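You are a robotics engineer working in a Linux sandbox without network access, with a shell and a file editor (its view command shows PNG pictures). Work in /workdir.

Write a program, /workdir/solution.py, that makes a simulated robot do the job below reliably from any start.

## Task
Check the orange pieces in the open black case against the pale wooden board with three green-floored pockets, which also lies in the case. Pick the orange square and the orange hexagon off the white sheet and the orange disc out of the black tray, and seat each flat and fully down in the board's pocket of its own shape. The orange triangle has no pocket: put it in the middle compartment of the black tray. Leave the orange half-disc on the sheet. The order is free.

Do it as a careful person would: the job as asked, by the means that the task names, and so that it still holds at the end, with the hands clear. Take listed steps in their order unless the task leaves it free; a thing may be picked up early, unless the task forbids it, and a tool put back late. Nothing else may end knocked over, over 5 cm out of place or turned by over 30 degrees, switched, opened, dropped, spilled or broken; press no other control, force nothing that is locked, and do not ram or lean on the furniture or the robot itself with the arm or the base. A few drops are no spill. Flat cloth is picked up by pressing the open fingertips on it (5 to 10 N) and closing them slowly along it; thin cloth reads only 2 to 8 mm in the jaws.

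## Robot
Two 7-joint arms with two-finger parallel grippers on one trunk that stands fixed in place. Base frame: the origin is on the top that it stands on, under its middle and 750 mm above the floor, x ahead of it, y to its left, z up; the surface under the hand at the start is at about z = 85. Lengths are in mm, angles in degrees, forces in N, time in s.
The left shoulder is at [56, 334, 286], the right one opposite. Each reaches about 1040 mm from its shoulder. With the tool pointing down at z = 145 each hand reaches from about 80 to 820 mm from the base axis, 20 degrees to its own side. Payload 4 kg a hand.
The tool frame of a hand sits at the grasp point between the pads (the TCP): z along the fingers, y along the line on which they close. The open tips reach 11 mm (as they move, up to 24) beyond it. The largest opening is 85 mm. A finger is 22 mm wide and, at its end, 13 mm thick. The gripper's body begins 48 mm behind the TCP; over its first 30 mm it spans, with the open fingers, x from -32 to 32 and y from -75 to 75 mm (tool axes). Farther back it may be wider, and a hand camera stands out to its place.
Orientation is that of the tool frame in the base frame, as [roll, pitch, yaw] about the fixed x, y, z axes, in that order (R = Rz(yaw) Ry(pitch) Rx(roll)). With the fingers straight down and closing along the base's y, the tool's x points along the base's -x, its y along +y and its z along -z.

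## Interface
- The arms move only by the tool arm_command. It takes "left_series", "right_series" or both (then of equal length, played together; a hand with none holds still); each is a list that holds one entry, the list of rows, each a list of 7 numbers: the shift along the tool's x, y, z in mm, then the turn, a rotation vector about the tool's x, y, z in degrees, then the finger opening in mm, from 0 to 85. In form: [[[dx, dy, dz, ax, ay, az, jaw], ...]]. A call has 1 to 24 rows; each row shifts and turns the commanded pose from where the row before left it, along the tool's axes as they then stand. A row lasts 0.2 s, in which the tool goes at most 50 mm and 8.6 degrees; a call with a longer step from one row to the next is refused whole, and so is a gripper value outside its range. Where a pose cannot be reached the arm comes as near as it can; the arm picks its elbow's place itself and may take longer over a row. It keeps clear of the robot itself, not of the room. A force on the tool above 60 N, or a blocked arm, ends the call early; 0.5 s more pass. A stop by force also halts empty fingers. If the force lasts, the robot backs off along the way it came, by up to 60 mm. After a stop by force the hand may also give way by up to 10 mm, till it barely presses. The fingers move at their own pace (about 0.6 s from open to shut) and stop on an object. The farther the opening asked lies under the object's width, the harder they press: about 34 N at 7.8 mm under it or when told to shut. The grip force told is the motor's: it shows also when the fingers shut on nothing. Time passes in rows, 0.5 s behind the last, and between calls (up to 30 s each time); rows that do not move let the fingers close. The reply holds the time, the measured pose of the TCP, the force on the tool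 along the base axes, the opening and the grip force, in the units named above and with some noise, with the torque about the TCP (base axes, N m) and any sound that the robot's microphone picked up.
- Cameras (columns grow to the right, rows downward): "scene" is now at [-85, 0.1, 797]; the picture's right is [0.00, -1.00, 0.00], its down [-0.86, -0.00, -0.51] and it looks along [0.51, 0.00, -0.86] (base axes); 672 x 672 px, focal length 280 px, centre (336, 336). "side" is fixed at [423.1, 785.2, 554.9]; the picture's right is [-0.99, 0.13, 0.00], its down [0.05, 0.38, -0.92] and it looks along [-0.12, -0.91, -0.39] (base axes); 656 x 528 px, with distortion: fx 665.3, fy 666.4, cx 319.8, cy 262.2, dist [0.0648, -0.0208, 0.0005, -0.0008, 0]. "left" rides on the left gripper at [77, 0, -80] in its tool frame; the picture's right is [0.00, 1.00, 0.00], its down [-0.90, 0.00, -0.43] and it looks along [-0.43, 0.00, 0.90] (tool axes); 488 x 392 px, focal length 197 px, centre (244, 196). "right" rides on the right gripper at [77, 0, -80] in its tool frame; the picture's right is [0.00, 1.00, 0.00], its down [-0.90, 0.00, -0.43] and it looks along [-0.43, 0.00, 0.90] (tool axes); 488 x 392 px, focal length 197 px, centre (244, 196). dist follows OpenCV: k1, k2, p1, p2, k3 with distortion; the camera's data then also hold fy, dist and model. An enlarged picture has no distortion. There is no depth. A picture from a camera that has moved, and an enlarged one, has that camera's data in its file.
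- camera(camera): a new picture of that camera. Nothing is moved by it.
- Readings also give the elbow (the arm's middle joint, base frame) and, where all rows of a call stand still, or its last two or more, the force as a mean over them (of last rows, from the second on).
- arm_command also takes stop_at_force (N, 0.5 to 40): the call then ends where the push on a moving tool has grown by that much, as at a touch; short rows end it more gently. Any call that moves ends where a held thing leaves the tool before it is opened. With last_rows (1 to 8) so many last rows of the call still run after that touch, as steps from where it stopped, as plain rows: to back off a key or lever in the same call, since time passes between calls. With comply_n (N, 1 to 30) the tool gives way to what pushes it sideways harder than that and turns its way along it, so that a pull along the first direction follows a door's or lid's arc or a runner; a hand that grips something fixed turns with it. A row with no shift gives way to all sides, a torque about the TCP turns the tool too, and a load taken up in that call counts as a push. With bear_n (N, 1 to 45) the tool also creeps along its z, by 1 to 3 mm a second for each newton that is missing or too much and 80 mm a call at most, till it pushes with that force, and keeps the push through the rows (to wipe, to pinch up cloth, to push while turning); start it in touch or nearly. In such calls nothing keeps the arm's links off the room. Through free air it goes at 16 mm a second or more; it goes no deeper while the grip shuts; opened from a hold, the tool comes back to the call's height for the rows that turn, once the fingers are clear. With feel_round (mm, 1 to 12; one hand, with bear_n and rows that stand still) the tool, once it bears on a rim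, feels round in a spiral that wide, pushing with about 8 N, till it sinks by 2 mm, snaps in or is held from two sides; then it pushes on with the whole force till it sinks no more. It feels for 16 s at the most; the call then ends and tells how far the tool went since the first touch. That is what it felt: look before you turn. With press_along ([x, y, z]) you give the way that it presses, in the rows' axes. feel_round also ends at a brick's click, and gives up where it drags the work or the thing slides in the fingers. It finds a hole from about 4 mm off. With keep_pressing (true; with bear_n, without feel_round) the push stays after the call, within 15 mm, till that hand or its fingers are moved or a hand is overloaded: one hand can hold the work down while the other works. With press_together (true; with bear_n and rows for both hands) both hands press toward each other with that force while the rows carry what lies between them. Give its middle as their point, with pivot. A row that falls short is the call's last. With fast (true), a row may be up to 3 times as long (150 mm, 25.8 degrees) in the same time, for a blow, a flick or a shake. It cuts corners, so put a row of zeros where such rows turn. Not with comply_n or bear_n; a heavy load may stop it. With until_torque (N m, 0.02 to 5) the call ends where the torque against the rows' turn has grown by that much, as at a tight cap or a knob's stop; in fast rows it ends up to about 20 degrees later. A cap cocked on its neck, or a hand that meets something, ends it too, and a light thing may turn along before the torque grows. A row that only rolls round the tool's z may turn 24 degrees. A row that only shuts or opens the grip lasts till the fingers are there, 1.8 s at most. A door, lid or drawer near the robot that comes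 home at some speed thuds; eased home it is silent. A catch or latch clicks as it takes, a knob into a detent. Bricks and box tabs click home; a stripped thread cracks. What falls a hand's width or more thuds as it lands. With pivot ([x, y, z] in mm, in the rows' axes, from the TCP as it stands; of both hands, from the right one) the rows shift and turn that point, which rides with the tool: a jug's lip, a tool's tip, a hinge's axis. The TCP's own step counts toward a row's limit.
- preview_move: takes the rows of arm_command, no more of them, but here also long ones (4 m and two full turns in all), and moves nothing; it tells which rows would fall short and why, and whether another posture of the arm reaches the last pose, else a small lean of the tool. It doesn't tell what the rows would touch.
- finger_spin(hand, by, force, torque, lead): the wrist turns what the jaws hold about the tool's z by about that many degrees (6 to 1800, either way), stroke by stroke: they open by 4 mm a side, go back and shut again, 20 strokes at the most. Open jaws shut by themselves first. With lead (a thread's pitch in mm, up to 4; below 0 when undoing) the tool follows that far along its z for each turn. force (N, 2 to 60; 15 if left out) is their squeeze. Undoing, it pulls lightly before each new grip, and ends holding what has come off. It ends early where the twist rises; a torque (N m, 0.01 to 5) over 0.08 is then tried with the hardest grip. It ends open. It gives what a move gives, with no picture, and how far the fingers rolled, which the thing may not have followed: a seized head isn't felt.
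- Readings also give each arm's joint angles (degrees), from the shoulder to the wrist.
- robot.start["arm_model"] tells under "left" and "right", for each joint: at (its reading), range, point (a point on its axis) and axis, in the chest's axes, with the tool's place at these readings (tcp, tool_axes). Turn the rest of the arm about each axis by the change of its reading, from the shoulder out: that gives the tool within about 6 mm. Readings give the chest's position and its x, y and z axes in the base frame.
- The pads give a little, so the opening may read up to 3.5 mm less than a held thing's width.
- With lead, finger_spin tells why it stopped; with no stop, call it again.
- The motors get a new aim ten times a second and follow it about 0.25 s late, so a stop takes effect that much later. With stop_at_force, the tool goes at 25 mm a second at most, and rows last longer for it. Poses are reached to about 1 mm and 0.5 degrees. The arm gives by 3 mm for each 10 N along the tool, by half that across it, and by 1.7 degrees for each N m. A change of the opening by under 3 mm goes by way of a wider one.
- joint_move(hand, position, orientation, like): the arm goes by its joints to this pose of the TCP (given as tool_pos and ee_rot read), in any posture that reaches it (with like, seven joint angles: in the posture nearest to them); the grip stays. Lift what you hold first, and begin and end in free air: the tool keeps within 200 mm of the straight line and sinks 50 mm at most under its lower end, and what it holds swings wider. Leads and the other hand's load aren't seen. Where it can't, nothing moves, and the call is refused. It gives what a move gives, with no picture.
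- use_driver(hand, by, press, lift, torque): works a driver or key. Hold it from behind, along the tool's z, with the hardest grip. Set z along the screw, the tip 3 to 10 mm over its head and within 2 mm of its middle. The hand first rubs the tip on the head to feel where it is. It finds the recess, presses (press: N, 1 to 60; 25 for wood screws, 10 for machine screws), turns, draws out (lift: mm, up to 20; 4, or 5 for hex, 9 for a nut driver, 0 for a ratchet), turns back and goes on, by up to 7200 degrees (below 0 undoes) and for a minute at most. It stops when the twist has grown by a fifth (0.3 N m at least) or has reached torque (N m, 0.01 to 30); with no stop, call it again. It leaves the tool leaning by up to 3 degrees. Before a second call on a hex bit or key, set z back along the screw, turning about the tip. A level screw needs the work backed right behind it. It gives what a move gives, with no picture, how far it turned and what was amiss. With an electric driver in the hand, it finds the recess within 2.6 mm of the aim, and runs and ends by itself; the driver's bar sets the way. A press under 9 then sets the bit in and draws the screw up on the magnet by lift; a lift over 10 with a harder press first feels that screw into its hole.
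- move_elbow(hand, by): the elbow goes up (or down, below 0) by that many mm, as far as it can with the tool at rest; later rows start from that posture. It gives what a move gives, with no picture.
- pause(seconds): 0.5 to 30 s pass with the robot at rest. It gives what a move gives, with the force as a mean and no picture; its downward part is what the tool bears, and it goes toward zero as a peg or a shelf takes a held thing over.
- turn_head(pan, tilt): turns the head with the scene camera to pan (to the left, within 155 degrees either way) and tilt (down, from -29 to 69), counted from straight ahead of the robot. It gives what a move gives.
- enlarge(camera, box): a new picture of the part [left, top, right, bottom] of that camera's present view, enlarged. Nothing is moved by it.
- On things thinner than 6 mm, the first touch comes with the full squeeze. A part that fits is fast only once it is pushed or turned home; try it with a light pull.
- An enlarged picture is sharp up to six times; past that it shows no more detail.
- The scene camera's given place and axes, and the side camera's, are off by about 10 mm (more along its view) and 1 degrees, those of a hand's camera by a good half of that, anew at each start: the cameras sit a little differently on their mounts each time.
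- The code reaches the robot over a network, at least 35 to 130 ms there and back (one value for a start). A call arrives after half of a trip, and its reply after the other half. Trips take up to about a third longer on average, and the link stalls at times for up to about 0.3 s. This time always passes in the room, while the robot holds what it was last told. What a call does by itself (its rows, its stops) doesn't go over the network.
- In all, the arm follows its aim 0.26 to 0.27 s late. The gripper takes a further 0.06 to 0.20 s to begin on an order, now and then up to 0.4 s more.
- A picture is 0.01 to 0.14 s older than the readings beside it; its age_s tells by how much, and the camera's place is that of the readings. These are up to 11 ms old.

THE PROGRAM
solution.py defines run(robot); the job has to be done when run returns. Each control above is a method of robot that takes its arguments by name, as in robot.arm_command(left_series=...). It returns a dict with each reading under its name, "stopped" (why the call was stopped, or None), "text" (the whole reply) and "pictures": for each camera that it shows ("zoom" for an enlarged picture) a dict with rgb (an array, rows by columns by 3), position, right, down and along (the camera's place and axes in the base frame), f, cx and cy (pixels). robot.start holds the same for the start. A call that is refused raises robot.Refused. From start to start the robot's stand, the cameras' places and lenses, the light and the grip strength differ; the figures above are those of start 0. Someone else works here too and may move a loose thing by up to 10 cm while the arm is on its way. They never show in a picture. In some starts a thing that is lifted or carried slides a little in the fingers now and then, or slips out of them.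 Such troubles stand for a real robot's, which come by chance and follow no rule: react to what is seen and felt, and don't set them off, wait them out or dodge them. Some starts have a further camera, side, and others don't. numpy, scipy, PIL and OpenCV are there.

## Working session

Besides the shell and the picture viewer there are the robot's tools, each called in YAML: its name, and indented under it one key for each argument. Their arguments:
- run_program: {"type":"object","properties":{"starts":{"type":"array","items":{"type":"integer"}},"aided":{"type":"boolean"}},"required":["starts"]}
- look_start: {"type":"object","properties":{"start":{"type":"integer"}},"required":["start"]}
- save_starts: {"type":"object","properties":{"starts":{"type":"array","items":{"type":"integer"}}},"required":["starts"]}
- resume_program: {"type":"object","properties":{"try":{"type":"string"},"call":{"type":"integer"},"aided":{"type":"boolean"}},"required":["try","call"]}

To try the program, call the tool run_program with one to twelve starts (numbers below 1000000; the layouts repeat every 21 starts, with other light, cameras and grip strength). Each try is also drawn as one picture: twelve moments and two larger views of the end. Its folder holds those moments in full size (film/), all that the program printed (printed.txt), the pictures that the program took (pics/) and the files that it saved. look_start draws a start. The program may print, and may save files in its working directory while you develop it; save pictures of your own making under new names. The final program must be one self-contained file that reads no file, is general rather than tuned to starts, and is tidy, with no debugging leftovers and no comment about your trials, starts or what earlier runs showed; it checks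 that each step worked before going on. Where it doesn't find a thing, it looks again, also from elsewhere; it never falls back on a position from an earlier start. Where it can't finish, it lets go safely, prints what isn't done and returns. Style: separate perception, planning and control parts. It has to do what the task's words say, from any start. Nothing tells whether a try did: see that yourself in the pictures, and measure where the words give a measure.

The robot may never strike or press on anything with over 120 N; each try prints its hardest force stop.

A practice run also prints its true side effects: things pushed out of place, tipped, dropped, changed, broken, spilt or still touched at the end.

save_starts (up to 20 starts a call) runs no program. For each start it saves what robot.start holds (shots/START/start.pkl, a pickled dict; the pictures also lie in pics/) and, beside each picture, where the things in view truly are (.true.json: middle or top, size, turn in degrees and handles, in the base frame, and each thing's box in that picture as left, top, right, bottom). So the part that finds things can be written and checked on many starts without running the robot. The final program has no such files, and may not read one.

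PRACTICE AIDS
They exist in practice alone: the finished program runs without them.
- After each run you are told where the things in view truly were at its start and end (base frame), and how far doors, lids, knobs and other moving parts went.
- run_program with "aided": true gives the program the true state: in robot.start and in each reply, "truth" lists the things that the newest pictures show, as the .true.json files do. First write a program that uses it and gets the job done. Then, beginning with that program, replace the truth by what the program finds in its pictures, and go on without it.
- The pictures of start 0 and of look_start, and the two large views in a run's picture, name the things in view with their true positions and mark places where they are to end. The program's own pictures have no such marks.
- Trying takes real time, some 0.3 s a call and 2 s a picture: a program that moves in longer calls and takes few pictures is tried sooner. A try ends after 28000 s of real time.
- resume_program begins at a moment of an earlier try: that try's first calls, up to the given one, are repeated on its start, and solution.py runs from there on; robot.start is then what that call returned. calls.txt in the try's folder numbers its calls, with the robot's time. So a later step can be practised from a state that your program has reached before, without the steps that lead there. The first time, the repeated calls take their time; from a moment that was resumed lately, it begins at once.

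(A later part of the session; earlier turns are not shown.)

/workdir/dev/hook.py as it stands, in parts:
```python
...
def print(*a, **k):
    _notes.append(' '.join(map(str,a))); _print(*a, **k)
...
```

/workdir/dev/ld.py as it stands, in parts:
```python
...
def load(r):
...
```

```bash
cd /workdir && sed -n 300,560p src/c_planning.py
```

```text
    # ---- routes

    def route(self, joints, goal, gap, load=None):
        """The stops of a clear way to the goal. Before each leg the elbow is swung back out."""
        start, solids = Aim.of(self.arm.frames(joints)[0]), self.scene.solids()
        low = min(start.at[2], goal.at[2])
        places = [self.scene.sheet.place((x, y, 0)) for x, y in STATIONS]
        stations = [self._outwards(start), self._outwards(goal)] + [
            replace(aim, at=place) for place in places for aim in (start, start.towards(goal, 0.5), goal)]
        stations = [aim.at_height(low) for aim in stations]
        available = min(self.arm_room([joints], solids), self.aim_room(goal, solids)) - 1
        for margin in ARM_MARGIN, ARM_MARGIN / 2:
            stops = self._search(joints, [goal, *stations], gap, load, min(margin, max(available, 0)))
            if stops:
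                return stops
        raise Trouble("no clear way for the arm")

    def _search(self, joints, stations, gap, load, margin):
        """The shortest way to the first of the stations by way of the others, or None."""
        def effort(a, b):
            return level_distance(a.at, b.at) + 2 * np.hypot(a.heading - b.heading, a.lean - b.lean)

        queue, order, closed, solids = [], itertools.count(), set(), self.scene.solids()

        def branch_out(spent, posture, stops):
            here = Aim.of(self.arm.frames(posture)[0])
            for index, station in enumerate(stations):
                cost = spent + effort(here, station) + 30
                guess = cost + effort(station, stations[0]) + 30 * bool(index)
                heapq.heappush(queue, (guess, next(order), cost, index, posture, stops))

        branch_out(0.0, joints, [])
        for _ in range(SEARCH_LIMIT):
            while queue and queue[0][3] in closed:
                heapq.heappop(queue)
            if not queue:
                break
            _, _, spent, index, posture, stops = heapq.heappop(queue)
            station = self.hover(stations[index], gap, load) if index else stations[0]
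            if index and self.aim_room(station, solids) < margin:
                closed.add(index)
                continue
            more, posture = self._passage(posture, station, gap, load, margin)
            if more and not index:
                return stops + more
            if more:
                closed.add(index)
                branch_out(spent, posture, stops + more)
        return None

    def _passage(self, joints, goal, gap, load, margin):
        """The stops of the direct way to the goal, if it is clear, and the posture at its end."""
        stops = Aim.of(self.arm.frames(joints)[0]).steps_to(goal, 240, 60)
        stops = [self.hover(aim, gap, load) for aim in stops[:-1]] + [goal]
        for stop in stops:
            room, _, joints = self.leg(self.elbow_out(joints), stop, gap, load)
            if room < margin:
                return None, None
        return stops, joints

    def _outwards(self, aim):
        """The aim moved so that the wrist draws away from the ring light."""
        away = (aim.pose.place(-300 * UP) - self.scene.sheet.at) * [1, 1, 0]
        return aim.shifted(70 * away / np.linalg.norm(away))

    def leg(self, joints, goal, gap, load):
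        """The best of a straight, a low and a high way: the arm's room, the corners, the end posture."""
        start = Aim.of(self.arm.frames(joints)[0])
        solids, points = self.scene.solids(), self.tip_points(gap, load)
        ends = clearance(solids, np.array([aim.pose.place(points) for aim in (start, goal)]))
        families = [[[goal]]] + [
            ([start.at_height(z), goal.at_height(z), goal] for z in np.arange(level, level + 80, 4))
            for level in sorted((start.at[2], goal.at[2]))]
        best = (-np.inf, None, joints)
        for family in families:
            corners = next((corners for corners in family if self._tip_room(start, corners, points, solids)
                            >= min(TIP_MARGIN, ends - 0.5)), None)
            if corners and best[0] < ARM_MARGIN + 10:
                postures = np.array(self.arm.follow(joints, self._steps(start, corners, 20, 7)))
                if self.arm.leeway(postures) >= min(JOINT_MARGIN, self.arm.leeway(joints) - 1):
                    option = (self.arm_room(postures, solids), corners, postures[-1])
                    best = option if option[0] > best[0] + 1 else best
        return best

    @staticmethod
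    def _steps(start, corners, shift, turn):
        return [step for a, b in zip([start, *corners], corners) for step in a.steps_to(b, shift, turn)]

    def _tip_room(self, start, corners, points, solids):
        swept = np.array([aim.pose.place(points) for aim in self._steps(start, corners, 10, 8)])
        return clearance(solids, swept, enough=TIP_MARGIN)

    def elbow_out(self, joints):
        """The posture with the elbow back at its usual swing, if that is worth doing and safe."""
        tool, swivel, postures = self.arm.frames(joints)[0], self.arm.swivel(joints), [joints]
        if abs(swivel - SWIVEL) < 8:
            return joints
        for angle in np.linspace(swivel, SWIVEL, 7)[1:]:
            postures.append(self.arm.solve(postures[-1], tool, angle))
        solids = self.scene.solids()
        needed = min(ARM_MARGIN, self.arm_room([joints], solids) - 1)
        safe = self.arm_room(postures, solids) >= needed and self.arm.leeway(np.array(postures)) > 3
        return postures[-1] if safe else joints

    def elbow_change(self, joints):
        """By how much the elbow rises as it swings back out."""
        before, after = (self.arm.frames(q)[1][Arm.ELBOW, 2] for q in (joints, self.elbow_out(joints)))
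        return float(after - before)

    def unfolding(self, joints):
        """Postures to pass through, joint by joint, from any start to the working posture."""
        high = self.posture(self.rest())
        if high is None:
            raise Trouble("the case is out of the arm's reach")

        def upright(turn):
            return np.array([turn, LEAST_BEND, turn, 97, 0, 78, high[6]])

        ways = [[high], [upright(joints[0]), high], [upright(joints[0]), upright(high[0]), high]]
        solids, rooms = self.scene.solids(), []
        for way in ways:
            passed = np.vstack([np.linspace(a, b, 16) for a, b in zip([joints, *way], way)])
            strayed = np.ptp([self.arm.frames(q)[0].at for q in passed], axis=0).max()
            rooms.append(min(self.arm_room(passed, solids), 45) - max(strayed - 280, 0))
        if max(rooms) < min(ARM_MARGIN, self.arm_room([joints], solids) - 5):
            raise Trouble("no clear way to the working posture")
        return ways[int(np.argmax(rooms))]

    def parking(self, arm, joints):
        """The corners of a way that takes the idle right hand away from the case."""
        start = Aim.of(arm.frames(joints)[0])
        aside = min(start.at[1], self.scene.sheet.at[1] - 380)
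        at = np.array([min(start.at[0], 500), aside, max(start.at[2], 380)])
        before, after = (np.arctan2(*(point - arm.points[0])[1::-1]) for point in (start.at, at))
        goal = Aim(at, start.heading + np.degrees(after - before), start.lean)
        solids = self.scene.solids()

        def crowding(way):
            centres, radii = arm.balls(arm.follow(joints, self._steps(start, way, 15, 7)))
            rooms = np.min([(solid.distance(centres) - radii).min(axis=1) for solid in solids], axis=0)
            return np.exp(-rooms / 10).sum()

        escapes = [np.array(step) * 35 for step in itertools.product((0, 1, -1), (0, -1), (0, 1))]
        return min(([start.shifted(step), goal.shifted(step * [1, 0, 0])] for step in escapes), key=crowding)

    # ---- grasps and places

    def _standing_above(self, level, point, without):
        """The solids near a point that reach higher than the level."""
        return [solid for solid in nearby(self.scene.solids(without), point + UP * 25, 90)
                if solid.pose.place(solid.outline.ring(solid.high))[:, 2].max() > level + 0.5]

    @staticmethod
    def _finger_room(aim, gap, solids):
        """How far the fingers stay from the solids as they come down to the aim."""
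        points = aim.pose.place(finger_points(gap))
        return clearance(solids, np.r_[points, points + UP * 14], enough=10.0)

    def _crowding(self, aim, above, solids):
        """A cost that grows as the arm comes near things or its limits, at an aim and above it."""
        joints = self.posture(aim)
        if joints is None:
            return np.inf
        room = self.arm_room([joints, self.arm.solve(joints, above.pose)], solids)
        if room < ARM_MARGIN / 2:
            return np.inf
        return max(30 - room, 0) / 2 + 4 * max(ARM_MARGIN - room, 0) + max(20 - self.arm.leeway(joints), 0)

    def floor(self, grasp):
        """The level to which the fingertips can come down beside the piece, but not below it."""
        level = grasp.top - THICKNESS
        tips = np.array([finger_points(gap)[:TIP_COUNT] for gap in (grasp.width, grasp.opening)])
        tips = grasp.aim(level).pose.place(tips.reshape(-1, 3))
        return level + max(0.0, float(np.max(self.scene.surface(tips, 1.5) - tips[:, 2])))

    def _headings(self, kind, piece):
        """The headings at which the fingers close on two opposite sides or corners of a piece."""
        if piece.tilt > 18:
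            first, turn = np.degrees(np.arctan2(piece.axes[1, 2], piece.axes[0, 2])), 180
        elif kind.period:
            first, turn = piece.yaw + 90, np.gcd(kind.period, 180)
        else:
            first, turn = self.scene.tray.yaw, 15
        return [h for h in np.arange(first - 720, first + 720, turn) if HEADINGS[0] <= h <= HEADINGS[1]]

    def _grasps(self, kind, piece):
        """Ways to take a piece, each with a cost for how little room and hold the fingers have."""
        options, standing = [], {}
        for heading, lean in itertools.product(self._headings(kind, piece), LEANS):
            rated = []
            for spare, offset in [(10, 0), (7, 0), *itertools.product((7, 10), (-2, 2)), (6, -1), (6, 1)]:
                grasp = Grasp(kind, piece, heading, lean, offset, spare)
                floor = self.floor(grasp)
                if round(floor) not in standing:
                    standing[round(floor)] = self._standing_above(round(floor) + 1, piece.at, kind)
                room = self._finger_room(grasp.aim(floor), grasp.opening, standing[round(floor)])
                room, hold = min(room, spare / 2 - abs(offset) + 1), grasp.top - floor
                rated.append((6 * max(6 - room, 0) + 60 * max(0.5 - room, 0)
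                              + (12 + abs(lean) / 2) * max(4.5 - hold, 0) + 200 * max(0.6 - hold, 0), grasp))
                if room >= 6 or room < -8:
                    break
            cost, grasp = min(rated, key=lambda option: option[0])
            slant = abs(piece.axes[:, 2] @ direction(heading - 90))
            options.append((cost + 100 * slant + abs(lean) + abs(heading - 260) / 20, grasp))
        return sorted(options, key=lambda option: option[0])

    def choose_grasp(self, kind, failed):
        """The best grasp, preferably one with which the piece can go straight to its place."""
        piece, solids, best = self.scene.pieces[kind], self.scene.solids(kind), (300.0, None)
        for cost, grasp in self._grasps(kind, piece):
            if cost >= best[0]:
                break
            aim = grasp.aim(self.floor(grasp) + TIP_LIFT)
            cost += sum(25 if abs(grasp.lean - earlier.lean) < 1 else 10 for earlier in failed
                        if abs(grasp.heading - earlier.heading) < 10)
            cost += self._crowding(aim, self.hover(aim, grasp.opening, room=10), solids)
            if cost < best[0]:
                load = Load(kind, aim.pose.inverse() @ piece)
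                cost += min(self.placement(load, self.scene.goal(kind), aim.heading, grasp.width)[0], 90)
                best = min(best, (cost, grasp), key=lambda option: option[0])
        if best[1] is None:
            raise Trouble(f"no room to take the {kind.name}")
        return best[1]

    @staticmethod
    def place_aim(load, spot, heading):
        """The aim near this heading that brings the load down on the spot, as level as can be."""
        normal = load.pose.axes[:, 2]
        lean = float(np.clip(np.degrees(np.arctan2(-normal[0], -normal[2])), -28, 28))
        if spot.period:
            held = Aim(np.zeros(3), heading, lean).pose @ load.pose
            heading += wrap(spot.pose.yaw - held.yaw, spot.period)
        tool = Aim(np.zeros(3), heading, lean).pose
        middle = tool.place(load.pose.place(-UP * THICKNESS))
        return Aim(spot.pose.at - [*middle[:2], tool.place(load.points())[:, 2].min()], heading, lean)

    def placement(self, load, spot, heading, gap):
        """The best aim for bringing the load down on the spot, coming with this heading, and its cost."""
        solids, best = self.scene.solids(load.kind), (np.inf, None)
        standing = self._standing_above(spot.pose.at[2] + 1.5, spot.pose.at, load.kind)
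        for option in np.arange(spot.pose.yaw - 360, 720, spot.period or 30):
            aim = self.place_aim(load, spot, option)
            if HEADINGS[0] <= aim.heading <= HEADINGS[1]:
                room = self._finger_room(aim, gap + RELEASE, standing)
                cost = 4 * max(8 - room, 0) + 40 * max(1 - room, 0) + abs(aim.heading - heading) / 15
                if cost < best[0]:
                    cost += self._crowding(aim, self.hover(aim, gap, load, 10, load.kind), solids)
                    best = min(best, (cost, aim), key=lambda option: option[0])
        return best

    def free_spots(self, kind):
        """Spots on the sheet or the bare deck beside it for setting a piece down, the roomiest first."""
        points = self.scene.sheet.place([(x, y, 0) for x in (-80, -40, 0, 40) for y in (-40, 0, 40, 80, 165)])
        points[:, 2] = self.scene.surface(points)
        rooms = [clearance(self._standing_above(point[2] + 3, point, kind), point[None]) for point in points]
        return [Spot(Pose(points[i])) for i in np.argsort(rooms)[::-1] if rooms[i] > 35]
```

```bash
cd /workdir && cat src/d_control.py src/e_job.py; cat dev/hook.py
```

```text
# ==================================================================================================
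# Control
# ==================================================================================================

OPEN, SQUEEZE = 85.0, 8.0
MAX_ROWS = 24
TOUCH_FORCE, GUARD_FORCE = 3.0, 10.0


class Hand:
    """Moves one arm and keeps its latest readings."""

    def __init__(self, robot, name):
        self.robot = robot
        self.name = name
        self.reading = robot.start
        self.jaw = OPEN
        self.squeezing = False

    @property
    def pose(self):
        axes = Rotation.from_euler("xyz", self.reading[f"{self.name}_ee_rot"], degrees=True).as_matrix()
        return Pose(self.reading[f"{self.name}_tool_pos"], axes)

    @property
    def aim(self):
        return Aim.of(self.pose)

    @property
    def joints(self):
        return np.array(self.reading[f"{self.name}_joint angles"])

    @property
    def gap(self):
        return self.reading[f"{self.name}_finger_gap"]

    @property
    def holding(self):
        return self.gap > self.jaw + 3

    def _call(self, control, **arguments):
        """Calls a control; gives the reason why it was stopped, if it was."""
        try:
            self.reading = getattr(self.robot, control)(**arguments)
        except self.robot.Refused as refusal:
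            raise Trouble(f"{control} was refused: {refusal}") from refusal
        return self.reading["stopped"]

    def _play(self, poses, **options):
        """Takes the tool from where it is through the poses, one row each."""
        steps = [a.inverse() @ b for a, b in zip([self.pose, *poses], poses)]
        rows = [[*map(float, step.at), *map(float, rotation_vector(step.axes)), float(self.jaw)]
                for step in steps]
        for first in range(0, len(rows), MAX_ROWS):
            series = {f"{self.name}_series": [rows[first:first + MAX_ROWS]]}
            stopped = self._call("arm_command", **series, **options)
            if stopped:
                return stopped
        return None

    def follow(self, corners, pace=25.0, **options):
        """Goes along straight lines from corner to corner, easing in and out of each."""
        aims = []
        for a, b in zip([self.aim, *corners], corners):
            count = len(a.steps_to(b, pace, 5.0))
            ramp = np.minimum(np.arange(count + 2), np.arange(count + 2)[::-1]).clip(max=1) + 1.0
            if np.linalg.norm(b.at - a.at) + abs(b.heading - a.heading) + abs(b.lean - a.lean) > 0.1:
                aims += [a.towards(b, share) for share in np.cumsum(ramp) / ramp.sum()]
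        stopped = self._play([aim.pose for aim in aims + corners[-1:]], **options)
        if stopped:
            raise Trouble(f"the {self.name} arm was stopped: {stopped}")
        if np.linalg.norm(self.pose.at - corners[-1].at) > 8:
            raise Trouble(f"the {self.name} arm fell short of its aim")

    def shift(self, by, pace=4.0, **options):
        """Shifts the tool without turning it; gives the reason why it was stopped, if it was."""
        start, count = self.pose, int(np.linalg.norm(by) / pace) + 1
        return self._play([Pose(start.at + by * share, start.axes)
                           for share in np.linspace(0, 1, count + 1)[1:]], **options)

    def miss(self, aim):
        """How far the fingertips would have to shift to be where the aim puts them."""
        tip = UP * tip_reach(self.gap)
        return aim.pose.place(tip) - self.pose.place(tip)

    def settle(self, aim, tolerance):
        """Comes down on an aim until the fingertips are within the tolerance of it sideways."""
        self.follow([aim], 6.0, stop_at_force=GUARD_FORCE)
        for _ in range(8):
            miss = self.miss(aim)
            if np.hypot(*miss[:2]) < tolerance:
                return
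            self.shift(miss)

    def touch_down(self, depth):
        """Lowers the tool until it touches; gives whether it did within this depth."""
        return bool(self.shift(-UP * depth, 1.5, stop_at_force=TOUCH_FORCE))

    def grip(self, jaw):
        self.jaw, self.squeezing = float(np.clip(jaw, 0, OPEN)), False
        self._play([self.pose])

    def squeeze(self, width):
        """Closes the fingers firmly on a thing of this width; gives whether they hold it."""
        self.grip(width - SQUEEZE)
        self.squeezing = True
        return self.holding and self.gap < width + 3

    def raise_elbow(self, by):
        if self._call("move_elbow", hand=self.name, by=by):
            raise Trouble("the elbow was stopped")

    def take_posture(self, arm, goal):
        """Goes to a posture in stages, all joints turning evenly."""
        start = self.joints
        for joints in np.linspace(start, goal, int(np.abs(goal - start).max() / 45) + 2)[1:]:
            joints[Arm.SHOULDER] = np.copysign(max(abs(joints[Arm.SHOULDER]), LEAST_BEND), joints[Arm.SHOULDER])
            tool = arm.frames(joints)[0]
            angles = Rotation.from_matrix(tool.axes).as_euler("xyz", degrees=True)
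            stopped = self._call("joint_move", hand=self.name, position=tool.at.tolist(),
                                 orientation=angles.tolist(), like=joints.tolist())
            if stopped or np.abs(self.joints - joints).max() > 30:
                raise Trouble(f"the arm did not reach its posture ({stopped or 'it took another'})")


# ==================================================================================================
# The job
# ==================================================================================================

# A view: the tool's heading and lean, and where in the tool's frame the thing looked at lies.
CALIBRATION_VIEWS = [(180, 0, (15, -50, 85)), (180, 12, (25, -20, 95)), (235, -26, (30, -30, 100)),
                     (270, 0, (35, -45, 100)), (270, -20, (35, 45, 105)), (300, -8, (30, -35, 90)),
                     (335, 0, (25, 35, 90)), (345, -8, (25, -25, 95))]
SURVEY_VIEWS = [(heading, lean, (25, 0, 130)) for lean in (-20, -10, 0)
                for heading in (270, 240, 300, 210, 330, 180)]
CLOSE_VIEWS = [(heading, lean, (25, aside, 85)) for heading in (270, 240, 300, 210, 330, 180, 355)
               for lean in (-20, 10, -5, -30) for aside in (-45, 45)]
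HEAD_VIEWS = [(0, 55), (30, 55), (-30, 55), (0, 35), (60, 50), (-60, 50)]
SEARCH_AREAS = [(-100, 220), (100, 200), (-100, -90), (100, -80), (-250, 40)]  # from the sheet
ROUNDS, TRIES_PER_PIECE = 40, 10


class Job:
    """Looks, plans and moves until every piece is seen in its place."""

    def __init__(self, robot):
        self.robot = robot
        self.hand = Hand(robot, "left")
        self.arm = Arm(robot.start, "left")
        self.cameras = Cameras(robot, self.hand.pose)
        self.scene = self.planner = self.load = None
        self.tried = {kind: [] for kind in TO_MOVE}

    # ---- moving

    def swing_elbow_out(self):
        change = self.planner.elbow_change(self.hand.joints)
        if change:
            self.hand.raise_elbow(change)

    def travel(self, goal):
        hand = self.hand
        for stop in self.planner.route(hand.joints, goal, hand.gap, self.load):
            self.swing_elbow_out()
            _, corners, _ = self.planner.leg(hand.joints, stop, hand.gap, self.load)
            if not corners:
                raise Trouble("no clear way for the hand")
            hand.follow(corners)

    def rise(self, room):
        """Draws the hand straight up until fingers and load are this far from everything."""
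        above = self.planner.hover(self.hand.aim, self.hand.gap, self.load, room)
        if above.at[2] > self.hand.pose.at[2] + 1:
            self.hand.follow([above], 8.0)

    # ---- looking

    def picture(self, pose, outline, margin):
        shot = self.cameras.hand_shot(self.hand.pose, pose.place(outline.frame(margin)))
        return self.cameras.corrected(shot, self.hand.pose, self.hand.gap)

    def pictures_of(self, pose, outline, margin, views, count):
        """Pictures of a place from viewpoints well apart, each taken when it is asked for."""
        taken = []
        for aim in self.planner.viewpoints(pose.at, views):
            eye = (aim.pose @ self.cameras.in_tool).at
            if all(np.linalg.norm(eye - earlier) > 70 for earlier in taken):
                self.travel(aim)
                if self.hand.jaw < OPEN:
                    self.hand.grip(OPEN)
                taken.append(eye)
                yield self.picture(pose, outline, margin)
                if len(taken) == count:
                    return

    def find_case(self):
        for view in None, *HEAD_VIEWS:
            if view:
                self.robot.turn_head(pan=view[0], tilt=view[1])
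            picture = self.cameras.scene()
            ahead = picture.seen_at_height(picture.camera.place(UP), DECK_Z + BOARD_HEIGHT)
            board = find_board(picture, ahead, 400)
            sheet = board and find_sheet(picture, board.at - UP * (BOARD_HEIGHT - SHEET_HEIGHT), 250)
            if sheet:
                return Scene(sheet, board)
        raise Trouble("the case with its board and sheet was not found")

    def update_sheet(self, picture):
        rough = find_sheet(picture, self.scene.sheet.at, 40)
        if rough:
            sheet, support = fit_face([picture], SHEET_FACE, rough, 8, 0.5, (12, 7, 4, 2))
            if support > 0.5:
                self.scene.sheet = Pose.level([*sheet.at[:2], rough.at[2]], sheet.yaw)
            note("sheet", sheet.at, sheet.yaw, support)

    def update_board(self, pictures):
        """Measures the board's pose, searching for it if it has been moved; gives whether it was seen."""
        board, support = fit_face(pictures, BOARD_FACE, self.scene.board, 0.02)
        if support < 0.3:
            rough = find_board(pictures[-1], self.scene.board.at, 130)
            if rough:
                board, support = fit_face(pictures[-1:], BOARD_FACE, rough, 0.02)
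        note("board", board.at, board.yaw, support)
        if support >= 0.3:
            self.scene.board = board
        return support >= 0.3

    def find_board_from_head(self):
        self.scene.board = find_board(self.cameras.scene(), self.scene.board.at, 400) or self.scene.board

    def calibrate_camera(self):
        scene = self.scene
        for _ in range(3):
            shots, tools = [], []
            for aim in self.planner.viewpoints(scene.board.at, CALIBRATION_VIEWS):
                self.travel(aim)
                tools.append(self.hand.pose)
                shots.append(self.cameras.hand_shot(tools[-1], scene.board.place(BOARD.frame(15))))
            mount, board, supports = calibrate(shots, scene.board)
            note("cal", mount, board.at, board.yaw, np.array(supports))
            if sum(support > 0.6 for support in supports) >= max(3, len(shots) - 1):
                self.cameras.mount, self.cameras.offset = mount, reading_offset(shots, tools)
                scene.board = Pose.level(board.at - self.cameras.offset, board.yaw)
                scene.sheet.at[2] = scene.board.at[2] - BOARD_HEIGHT + SHEET_HEIGHT
                return
            self.find_board_from_head()
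        raise Trouble("the hand camera's pictures of the board do not agree")

    def get_ready(self):
        self.scene = self.find_case()
        self.planner = Planner(self.arm, self.scene)
        for posture in self.planner.unfolding(self.hand.joints):
            self.hand.take_posture(self.arm, posture)
        self.update_sheet(self.picture(self.scene.sheet, SHEET, 50))
        right = Hand(self.robot, "right")
        right.follow(self.planner.parking(Arm(self.robot.start, "right"), right.joints), 15.0)
        self.calibrate_camera()

    def survey(self):
        """Finds the board, the tray and the pieces anew."""
        scene = self.scene
        pictures = list(self.pictures_of(scene.board, BOARD, 25, SURVEY_VIEWS, 2))
        if not self.update_board(pictures):
            self.find_board_from_head()
            raise Trouble("the board is not where it was")
        pictures += self.pictures_of(scene.sheet, SHEET, 25, SURVEY_VIEWS, 1)
        self.update_sheet(pictures[-1])
        behind = scene.tray or scene.sheet @ Pose([*BEHIND_SHEET.corners.mean(axis=0), TRAY_HEIGHT - SHEET_HEIGHT])
        for picture in self.pictures_of(behind, TRAY, 45, SURVEY_VIEWS, 3):
            pictures.append(picture)
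            tray = find_tray(picture, behind, 60)
            if tray:
                scene.tray = tray
                note("tray", tray.at, tray.yaw)
                break
        else:
            raise Trouble("the tray was not found")
        scene.pieces, patches = find_pieces(pictures, scene.sheet.place(UP * THICKNESS), 290, scene.resting_height)
        note_pieces(scene)
        for kind, pose in list(scene.pieces.items()):
            if kind in TO_MOVE and pose.tilt > FLAT:
                self.inspect(pose.at, [kind])
        self.look_for_missing(patches)

    def missing(self):
        return [kind for kind in TO_MOVE if kind not in self.scene.pieces]

    def look_for_missing(self, patches):
        """Looks closely at unexplained orange patches, then over the rest of the case."""
        scene, seen = self.scene, []
        for place in None, *SEARCH_AREAS:
            if place and self.missing():
                area = scene.sheet @ Pose((*place, THICKNESS))
                patches = [middle for picture in self.pictures_of(area, SHEET, 60, SURVEY_VIEWS, 1)
                           for middle, _ in orange_patches(picture, area.at, 200)]
            for middle in patches:
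                known = seen + [pose.at for pose in scene.pieces.values()]
                if self.missing() and all(level_distance(middle, other) > 18 for other in known):
                    seen.append(middle)
                    self.inspect(middle, self.missing())

    def inspect(self, point, kinds):
        """Looks closely, from several sides, for one of these pieces near a point."""
        pictures = list(self.pictures_of(Pose(point), SQUARE.outline, 25, CLOSE_VIEWS, 3))
        level = find_pieces(pictures, point, 50, self.scene.resting_height)[0]
        found = {kind: level[kind] for kind in kinds if kind in level}
        if not found and len(pictures) > 1:
            fits = {kind: find_leaning_piece(pictures, kind, point) for kind in kinds}
            kind = max(fits, key=lambda kind: fits[kind][1])
            found = {kind: fits[kind][0]} if fits[kind][1] > 0.5 else {}
        self.scene.pieces.update(found)
        note("inspected", point, len(pictures), [kind.name for kind in found])
        note_pieces(self.scene, found)

    def look_at(self, kind, pose, height, tilt):
        """A close look at a piece that should be at about this pose."""
        pose, support = refit_piece(self.picture(pose, kind.outline, 14), kind, pose, height, tilt)
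        note("   look", kind.name, pose.at, pose.yaw, pose.tilt, support)
        if support < 0.55:
            raise Trouble(f"the {kind.name} is not where it was expected")
        return pose

    def look_at_load(self):
        load, tool = self.load, self.hand.pose
        if not self.hand.holding:
            raise Trouble(f"the {load.kind.name} is not in the hand")
        load.pose = tool.inverse() @ self.look_at(load.kind, tool @ load.pose, 0.7, 1.5)

    # ---- taking and putting

    def pick(self, kind):
        hand, planner = self.hand, self.planner
        grasp = planner.choose_grasp(kind, self.tried[kind])
        note("GRASP", kind.name, grasp.heading, grasp.lean, grasp.offset, grasp.spare)
        self.tried[kind].append(grasp)
        hand.grip(grasp.opening)
        self.travel(planner.hover(grasp.aim(planner.floor(grasp)), grasp.opening, room=10))
        self.swing_elbow_out()
        grasp = grasp.moved_to(self.look_at(kind, grasp.piece, 0.2, 0.2))
        floor = planner.floor(grasp)
        hand.settle(grasp.aim(floor + 4), 0.8)
        if hand.touch_down(8):
            note("   floor", floor, hand.pose.at[2] - tip_depth(hand.gap, hand.aim.lean), hand.miss(grasp.aim(floor)))
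            floor = hand.pose.at[2] - tip_depth(hand.gap, hand.aim.lean)
        if grasp.top - floor < 0.5:
            raise Trouble(f"the fingers did not get down beside the {kind.name}")
        level = floor + min(TIP_LIFT, (grasp.top - floor) / 5)
        hand.shift(UP * (grasp.aim(level).at[2] - hand.pose.at[2]))
        if not hand.squeeze(grasp.width):
            raise Trouble(f"the fingers did not get hold of the {kind.name}")
        note("   gap", hand.gap, grasp.width, hand.reading["left_force"], hand.miss(grasp.aim(level)))
        del self.scene.pieces[kind]
        self.load = Load(kind, hand.pose.inverse() @ grasp.piece)
        self.load.pose.at[1] = -grasp.middle
        self.rise(10)
        self.look_at_load()

    def bring_over(self, spot):
        """Carries the load to just above a spot; gives the aim for setting it down, or None."""
        hand, planner = self.hand, self.planner
        _, aim = planner.placement(self.load, spot, hand.aim.heading, hand.gap)
        if aim:
            self.travel(planner.hover(aim, hand.gap, self.load, 7))
            self.swing_elbow_out()
            self.look_at_load()
        return aim

    def let_go(self):
        """Opens the fingers a little and draws the hand up."""
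        self.scene.pieces[self.load.kind] = self.hand.pose @ self.load.pose
        self.load = None
        self.hand.grip(self.hand.gap + RELEASE)
        self.rise(12)

    def put(self):
        """Lowers the load into its pocket or compartment, and lets go once it is seen to be over it."""
        hand, scene, kind = self.hand, self.scene, self.load.kind
        planned = None
        for _ in range(6):
            aim = planned and self.planner.place_aim(self.load, scene.goal(kind), planned.heading)
            if not aim or np.linalg.norm(aim.at - planned.at) > 8 or abs(aim.lean - planned.lean) > 3:
                planned = self.bring_over(scene.goal(kind))
                if not planned:
                    break
                if kind.pocket and not self.update_board([self.picture(scene.board, BOARD, 0)]):
                    raise Trouble("the board is not where it was")
                continue
            if kind.pocket and (aim.pose @ self.load.pose).tilt > 9:
                break
            hand.settle(aim.shifted(UP * 3), 0.5 if kind.pocket else 1.5)
            touched = hand.touch_down(12)
            self.look_at_load()
            pose = hand.pose @ self.load.pose
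            note("   down", touched, hand.miss(aim), scene.overhang(kind, pose))
            if touched and scene.overhang(kind, pose) < -0.25 and hand.miss(aim)[2] > -7:
                self.let_go()
                resting = Pose.level([*pose.at[:2], scene.resting_height(pose.at)], pose.yaw)
                scene.pieces[kind] = self.look_at(kind, resting, 0.3, 0.2)
                if not scene.in_place(kind):
                    raise Trouble(f"the {kind.name} did not settle in its place")
                return
            self.rise(7)
        raise Trouble(f"the {kind.name} cannot be put in its place as it is held")

    def set_down(self):
        """Lays the load on a free spot or, failing that, on whatever is under it."""
        try:
            self.rise(7)
            for spot in self.planner.free_spots(self.load.kind):
                _, aim = self.planner.placement(self.load, spot, self.hand.aim.heading, self.hand.gap)
                if aim:
                    self.travel(self.planner.hover(aim, self.hand.gap, self.load, 7))
                    break
        except Trouble as trouble:
            print(f"While setting down: {trouble}.")
        if self.hand.holding:
            self.hand.touch_down(120)
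            self.let_go()

    def recover(self):
        """Leaves the hand empty and clear of everything."""
        try:
            if self.load and self.hand.holding:
                self.set_down()
            self.load = None
            if self.hand.squeezing:
                self.hand.grip(self.hand.gap + RELEASE)
            self.rise(15)
        except Trouble as trouble:
            print(f"While getting clear: {trouble}.")

    def withdraw(self):
        try:
            self.travel(self.planner.rest())
        except Trouble as trouble:
            print(f"While drawing back: {trouble}.")

    # ---- the whole

    def sort_pieces(self):
        """Works in rounds, each from a new survey. Gives the pieces not in place at the last one."""
        undone = list(TO_MOVE)
        for _ in range(ROUNDS):
            try:
                self.survey()
                undone = [kind for kind in TO_MOVE if not self.scene.in_place(kind)]
                feasible = [kind for kind in undone
                            if kind in self.scene.pieces and len(self.tried[kind]) < TRIES_PER_PIECE]
                if not feasible:
                    break
                for kind in sorted(feasible, key=lambda kind: len(self.tried[kind]) // 2):
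                    self.pick(kind)
                    self.put()
            except Trouble as trouble:
                print(f"Looking again: {trouble}.")
                self.recover()
        return undone


def note(*items):
    with np.printoptions(precision=1, suppress=True, linewidth=200):
        print(*(round(item, 2) if isinstance(item, float) else item for item in items))


def note_pieces(scene, kinds=None):
    for kind, pose in scene.pieces.items():
        if kinds is None or kind in kinds:
            note(" ", kind.name, pose.at, pose.yaw, pose.tilt, kind in TO_MOVE and scene.in_place(kind))


def run(robot):
    job = Job(robot)
    try:
        job.get_ready()
    except Trouble as trouble:
        print(f"Not done: no piece was moved, as {trouble}.")
        return
    undone = job.sort_pieces()
    job.withdraw()
    if undone:
        print("Not done:", ", ".join(kind.name for kind in undone), "not in place.")
    else:
        print("Done: all four pieces are in place.")


# ---- practice-only recorder
import pickle, sys, traceback, time as _time
_run = run; _cur = [0, 0]
class _Rec:
    def __init__(s, robot):
        s._r = robot; s.start = robot.start; s.Refused = robot.Refused; s.log = []; s.pics = []; s.last = robot.start
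    def __getattr__(s, name):
        f = getattr(s._r, name)
        def call(**kw):
            fr = sys._getframe(1); tags = []
            while fr: tags.append(fr.f_code.co_name); fr = fr.f_back
            tag = '/'.join(t for t in tags[::-1] if not t.startswith('_') and t not in ('run', 'run_path', '<module>', '_call', 'hand_shot', 'hand_picture', 'picture', 'main', '_play'))
            r = f(**kw)
            if name == 'enlarge': _notes.append(f'      [call {len(s.log)+1} pic {len(s.pics)}]') if 0 else None; _cur[:] = [len(s.log)+1, len(s.pics)]
            if 'left_tool_pos' in r: s.last = r
            s.log.append(dict(call=name, kw=kw, tag=tag, **{a: b for a, b in r.items() if a != 'pictures'}))
            for c, p in (r.get('pictures') or {}).items():
                s.pics.append(dict(p, tag=tag[-40:], cam=c, n=len(s.log), truth=r.get('truth'), state={a: b for a, b in s.last.items() if a != 'pictures'}))
            return r
        return call
_notes=[]; _print=print
def print(*a, **k):
    _notes.append(' '.join(map(str,a))); _print(*a, **k)
def note(*items):
    with np.printoptions(precision=1, suppress=True, linewidth=200):
        _notes.append(f'{_cur[0]:3d}/{_cur[1]:<3d} '+' '.join(str(round(item, 2) if isinstance(item, float) else item) for item in items))
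def run(robot):
    rec = _Rec(robot); t = _time.process_time()
    try: _run(rec)
    except Exception: traceback.print_exc(file=sys.stdout)
    print('cpu', round(_time.process_time() - t), 'time', rec.last['time'], 'calls', len(rec.log), 'pics', len(rec.pics))
    open('notes.txt','w').write('\n'.join(_notes)+'\n')
    pickle.dump(dict(log=rec.log, pics=rec.pics, start=dict(robot.start)), open('out.pkl', 'wb'))
```

```bash
cd /workdir && ls dev runs && cat dev/ed.py && cat dev/mont.py dev/lg.py && cat runs/012_start10/notes.txt | cut -c1-150 | tail -60
```

```text
dev:
ba.py
build.sh
cmd.py
e1.py
e2.py
e3.py
ed.py
hook.py
kin.py
kin0.py
ld.py
lg.py
lib.py
lid.py
mont.py
servo.py
src_v1
t1.py
t10.py
t11.py
t12.py
t13.py
t14.py
t15.py
t16.py
t17.py
t2.py
t3.py
t4.py
t5.py
t6.py
t7.py
t8.py
t9.py

runs:
002_start6
003_start0
004_start3
005_start1
006_start0
007_start0
008_start0
008_start2
009_start1
009_start3
009_start4
009_start5
010_start3
011_start1
011_start3
011_start4
011_start7
012_start10
012_start11
012_start12
012_start13
012_start14
012_start6
012_start8
012_start9
A,B,C,D,J=['/workdir/src/'+x for x in ('a_geometry.py','b_perception.py','c_planning.py','d_control.py','e_job.py')]
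def sub(path, a, b, n=1):
    s=open(path).read(); assert s.count(a)>=1, (path,a); s=s.replace(a,b,n); open(path,'w').write(s)
def between(path, a, b, new):
    s=open(path).read(); i=s.index(a); j=s.index(b,i+1) if b else len(s); open(path,'w').write(s[:i]+new+s[j:])
import pickle,sys,numpy as np,cv2
o=pickle.load(open(sys.argv[1]+'/out.pkl','rb'))
idx=eval(sys.argv[2]) if len(sys.argv)>2 else range(len(o['pics']))
nc=int(sys.argv[3]) if len(sys.argv)>3 else 4
ims=[(i,o['pics'][i]) for i in idx]
W=max(p['rgb'].shape[1] for i,p in ims);H=max(p['rgb'].shape[0] for i,p in ims)
M=np.zeros((H*((len(ims)+nc-1)//nc),W*nc,3),np.uint8)
for k,(i,p) in enumerate(ims):
    m=np.ascontiguousarray(p['rgb']).copy(); cv2.putText(m,f"{i} {p.get('tag','')}",(4,16),0,.5,(255,0,255),1)
    M[k//nc*H:k//nc*H+m.shape[0],k%nc*W:k%nc*W+m.shape[1]]=m
cv2.imwrite('/workdir/m1.png',M[...,::-1])
import pickle,sys,numpy as np
d=pickle.load(open(sys.argv[1]+'/out.pkl','rb')); a,b=int(sys.argv[2]),int(sys.argv[3])
pi={p['n']:i for i,p in enumerate(d['pics'])}
for n,l in enumerate(d['log'],1):
    if a<=n<=b:
        tag='/'.join(l['tag'].split('/')[1:])[-42:]
        if 'left_tool_pos' in l:
            rows=len(l['kw'].get('left_series',[[]])[0])
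            print(n,l['call'][:4],tag,rows,l['time'],l['left_tool_pos'],l['left_ee_rot'],'gap',l['left_finger_gap'],l['left_gripper_force'],l['left_force'],(l['stopped'] or '')[:50])
        else: print(n,'PIC',pi.get(n),tag)
 39/11    square [380.8  75.   92.7] 57.01 0.0 False
 39/11    triangle [459.9 110.1  92.8] 89.96 0.0 False
 39/11    disc [570.9 118.9  92.8] -1.97 0.0 False
 39/11    hexagon [349.1 -10.2  92.7] 0.06 0.0 False
 39/11    half-disc [437.4  26.1  92.7] 126.9 0.0 False
 39/11  GRASP square 237.01 -20 0 10
 43/12     look square [381.   75.   92.7] 57.03 0.07 1.0
 43/12     floor 87.84 88.14 [-1.8 -0.1  1.3]
 43/12     gap 41.2 41.0 [-1.0, -0.4, -0.7] [-1.1 -1.  -0.5]
 50/13     look square [380.6  72.1 104.5] 56.81 0.09 1.0
 53/14     look square [229.7 140.6 106.4] -0.07 0.65 1.0
 54/15  board [228.4  69.8  94.5] -0.04 0.81
Looking again: the square is not in the hand.
 68/17  board [229.5  73.7  94.5] -0.24 0.92
 72/18  sheet [399.1  49.8  88.1] 0.13 1.0
 75/19  tray [567.2  51.8 116.8] 0.48
 75/19    disc [570.7 118.7  92.8] -0.12 0.0 False
 75/19    hexagon [349.1 -10.1  92.9] 0.05 0.0 False
 75/19    half-disc [437.1  26.   92.7] 126.98 0.0 False
 75/19    square [229.6 145.3  95.9] -0.3 0.01 True
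 75/19    triangle [459.5 109.9  92.9] 90.14 0.0 False
 75/19  GRASP hexagon 330.05 -20 0 10
 83/20     look hexagon [349.2 -10.1  92.9] -0.04 0.01 1.0
 83/20     floor 87.89 88.17 [-0.8  0.3  1. ]
 83/20     gap 37.6 38.0 [0.1, -0.4, 0.1] [-1.2 -0.  -0. ]
 90/21     look hexagon [348.8 -10.4 101. ] 0.71 0.79 1.0
 92/22     look hexagon [230.7   2.6 108.7] -0.71 0.44 0.91
 93/23  board [229.6  73.4  94.5] -0.26 0.43
 99/24     look hexagon [229.5   2.7  98.1] -0.31 0.07 1.0
 99/24     down True [-0.5  0.8  1.5] -1.07
102/25     look hexagon [230.2   3.1  95.7] -0.25 0.03 1.0
102/25  GRASP triangle 240.14 -10 0 10
109/26     look triangle [459.6 110.   92.8] 89.99 0.01 1.0
109/26     floor 87.84 88.12 [-0.5 -0.8  0.8]
109/26     gap 32.0 31.65 [0.6, -0.4, 0.8] [-0.4 -1.  -0.4]
116/27     look triangle [459.7 110.2 104. ] 89.78 0.36 1.0
118/28     look triangle [565.7  51.8  98.5] 120.2 0.55 1.0
121/29     look triangle [567.5  51.4  93.4] 120.42 0.18 1.0
121/29     down True [-0.5  0.8 -0.6] -16.99
124/30     look triangle [566.4  51.9  92.9] 122.71 0.0 1.0
124/30  GRASP disc 270.48 0 2 7
127/31     look disc [570.8 119.   92.8] 2.82 0.02 0.92
127/31     floor 87.84 88.8 [ 0.8 -0.2  0.2]
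127/31     gap 40.7 41.08 [-0.6, -0.6, -0.6] [ 0.2 -1.  -0.6]
134/32     look disc [569.4 120.3 128.8] -1.1 0.33 1.0
138/33     look disc [229.3  73.6 107.1] -57.72 0.09 0.94
139/34  board [229.6  73.8  94.5] -0.28 0.63
147/35     look disc [229.6  73.3  97.4] -60.94 0.15 0.97
147/35     down True [-0.4  0.1  2.2] -1.44
150/36     look disc [229.   72.6  95.9] -52.86 0.01 1.0
155/38  board [229.4  73.7  94.5] -0.23 0.83
158/39  sheet [398.9  49.8  87.8] 0.08 1.0
161/40  tray [567.2  51.8 116.8] 0.48
161/40    triangle [566.5  51.4  92.8] 2.8 0.0 True
161/40    hexagon [230.1   3.2  95.8] -0.23 0.0 True
161/40    disc [229.   72.8  95.9] 10.38 0.0 True
161/40    square [229.5 145.6  95.9] -0.32 0.0 True
161/40    half-disc [436.8  26.1  92.8] 126.98 0.0 False
Done: all four pieces are in place.
cpu 46 time 273.6 calls 162 pics 41
```

```bash
cd /workdir && grep -h " cal " runs/01[12]_*/notes.txt | cut -c1-190; python3 - <<'E'
import pickle
d=pickle.load(open('/workdir/runs/012_start14/out.pkl','rb'))
print([ (i,p['tag'][-20:]) for i,p in enumerate(d['pics'])][:14])
E
python3 dev/mont.py runs/012_start14 "range(2,10)" 4
```

```text
 25/7   cal [-4.7  1.1 11.3  0.4 -0.3  0.2 -0. ] [229.4  69.3  94.7] -0.06 [0.9 1.  1.  1.  1.  1. ]
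 30/9   cal [ 0.6  1.8  0.5  0.2 -0.8  0.3 -0.2] [228.1  20.1  94.4] 0.06 [1.  1.  1.  1.  1.  0.9 1.  1. ]
 30/9   cal [-2.7 -1.4  6.8 -0.1 -0.2 -0.1 -0.2] [278.4  21.4  94.7] -0.03 [1. 1. 1. 1. 1. 1. 1. 1.]
 32/9   cal [-1.9 -5.2 -5.5  1.1  0.1  0.6 -0.2] [227.6  69.2  94.5] -0.02 [1.  1.  1.  1.  0.9 0.9 1.  1. ]
 28/9   cal [-2.9 -2.4 14.9  0.2 -0.2 -0.1 -0. ] [227.7  20.3  95. ] -0.06 [0.6 1.  1.  0.9 1.  1.  1.  0.6]
 33/9   cal [ 0.8 -0.2  5.4  0.5  0.4 -0.1 -0. ] [279.5  20.5  94.9] -0.0 [1.  1.  1.  0.9 0.9 0.9 1.  1. ]
 29/9   cal [ 0.4 -4.   3.8 -0.3 -0.1 -0.3 -0. ] [227.7  19.5  94.8] 0.02 [1.  1.  1.  0.9 1.  0.9 1.  1. ]
 29/9   cal [ 1.7 -2.1 -4.1 -0.3  0.3  0.1 -0.3] [277.9  19.4  94.6] -0.04 [1. 1. 1. 1. 1. 1. 1. 1.]
[(0, 'eady/find_case/scene'), (1, 'get_ready'), (2, 'ady/calibrate_camera'), (3, 'ady/calibrate_camera'), (4, 'ady/calibrate_camera'), (5, 'ady/calibrate_camera'), (6, 'ady/calibrate_camera'), (7, 'ady/calibrate_camera'), (8, 'ady/calibrate_camera'), (9, 'ady/calibrate_camera'), (10, 's/survey/pictures_of'), (11, 's/survey/pictures_of'), (12, 's/survey/pictures_of'), (13, 's/survey/pictures_of')]
```

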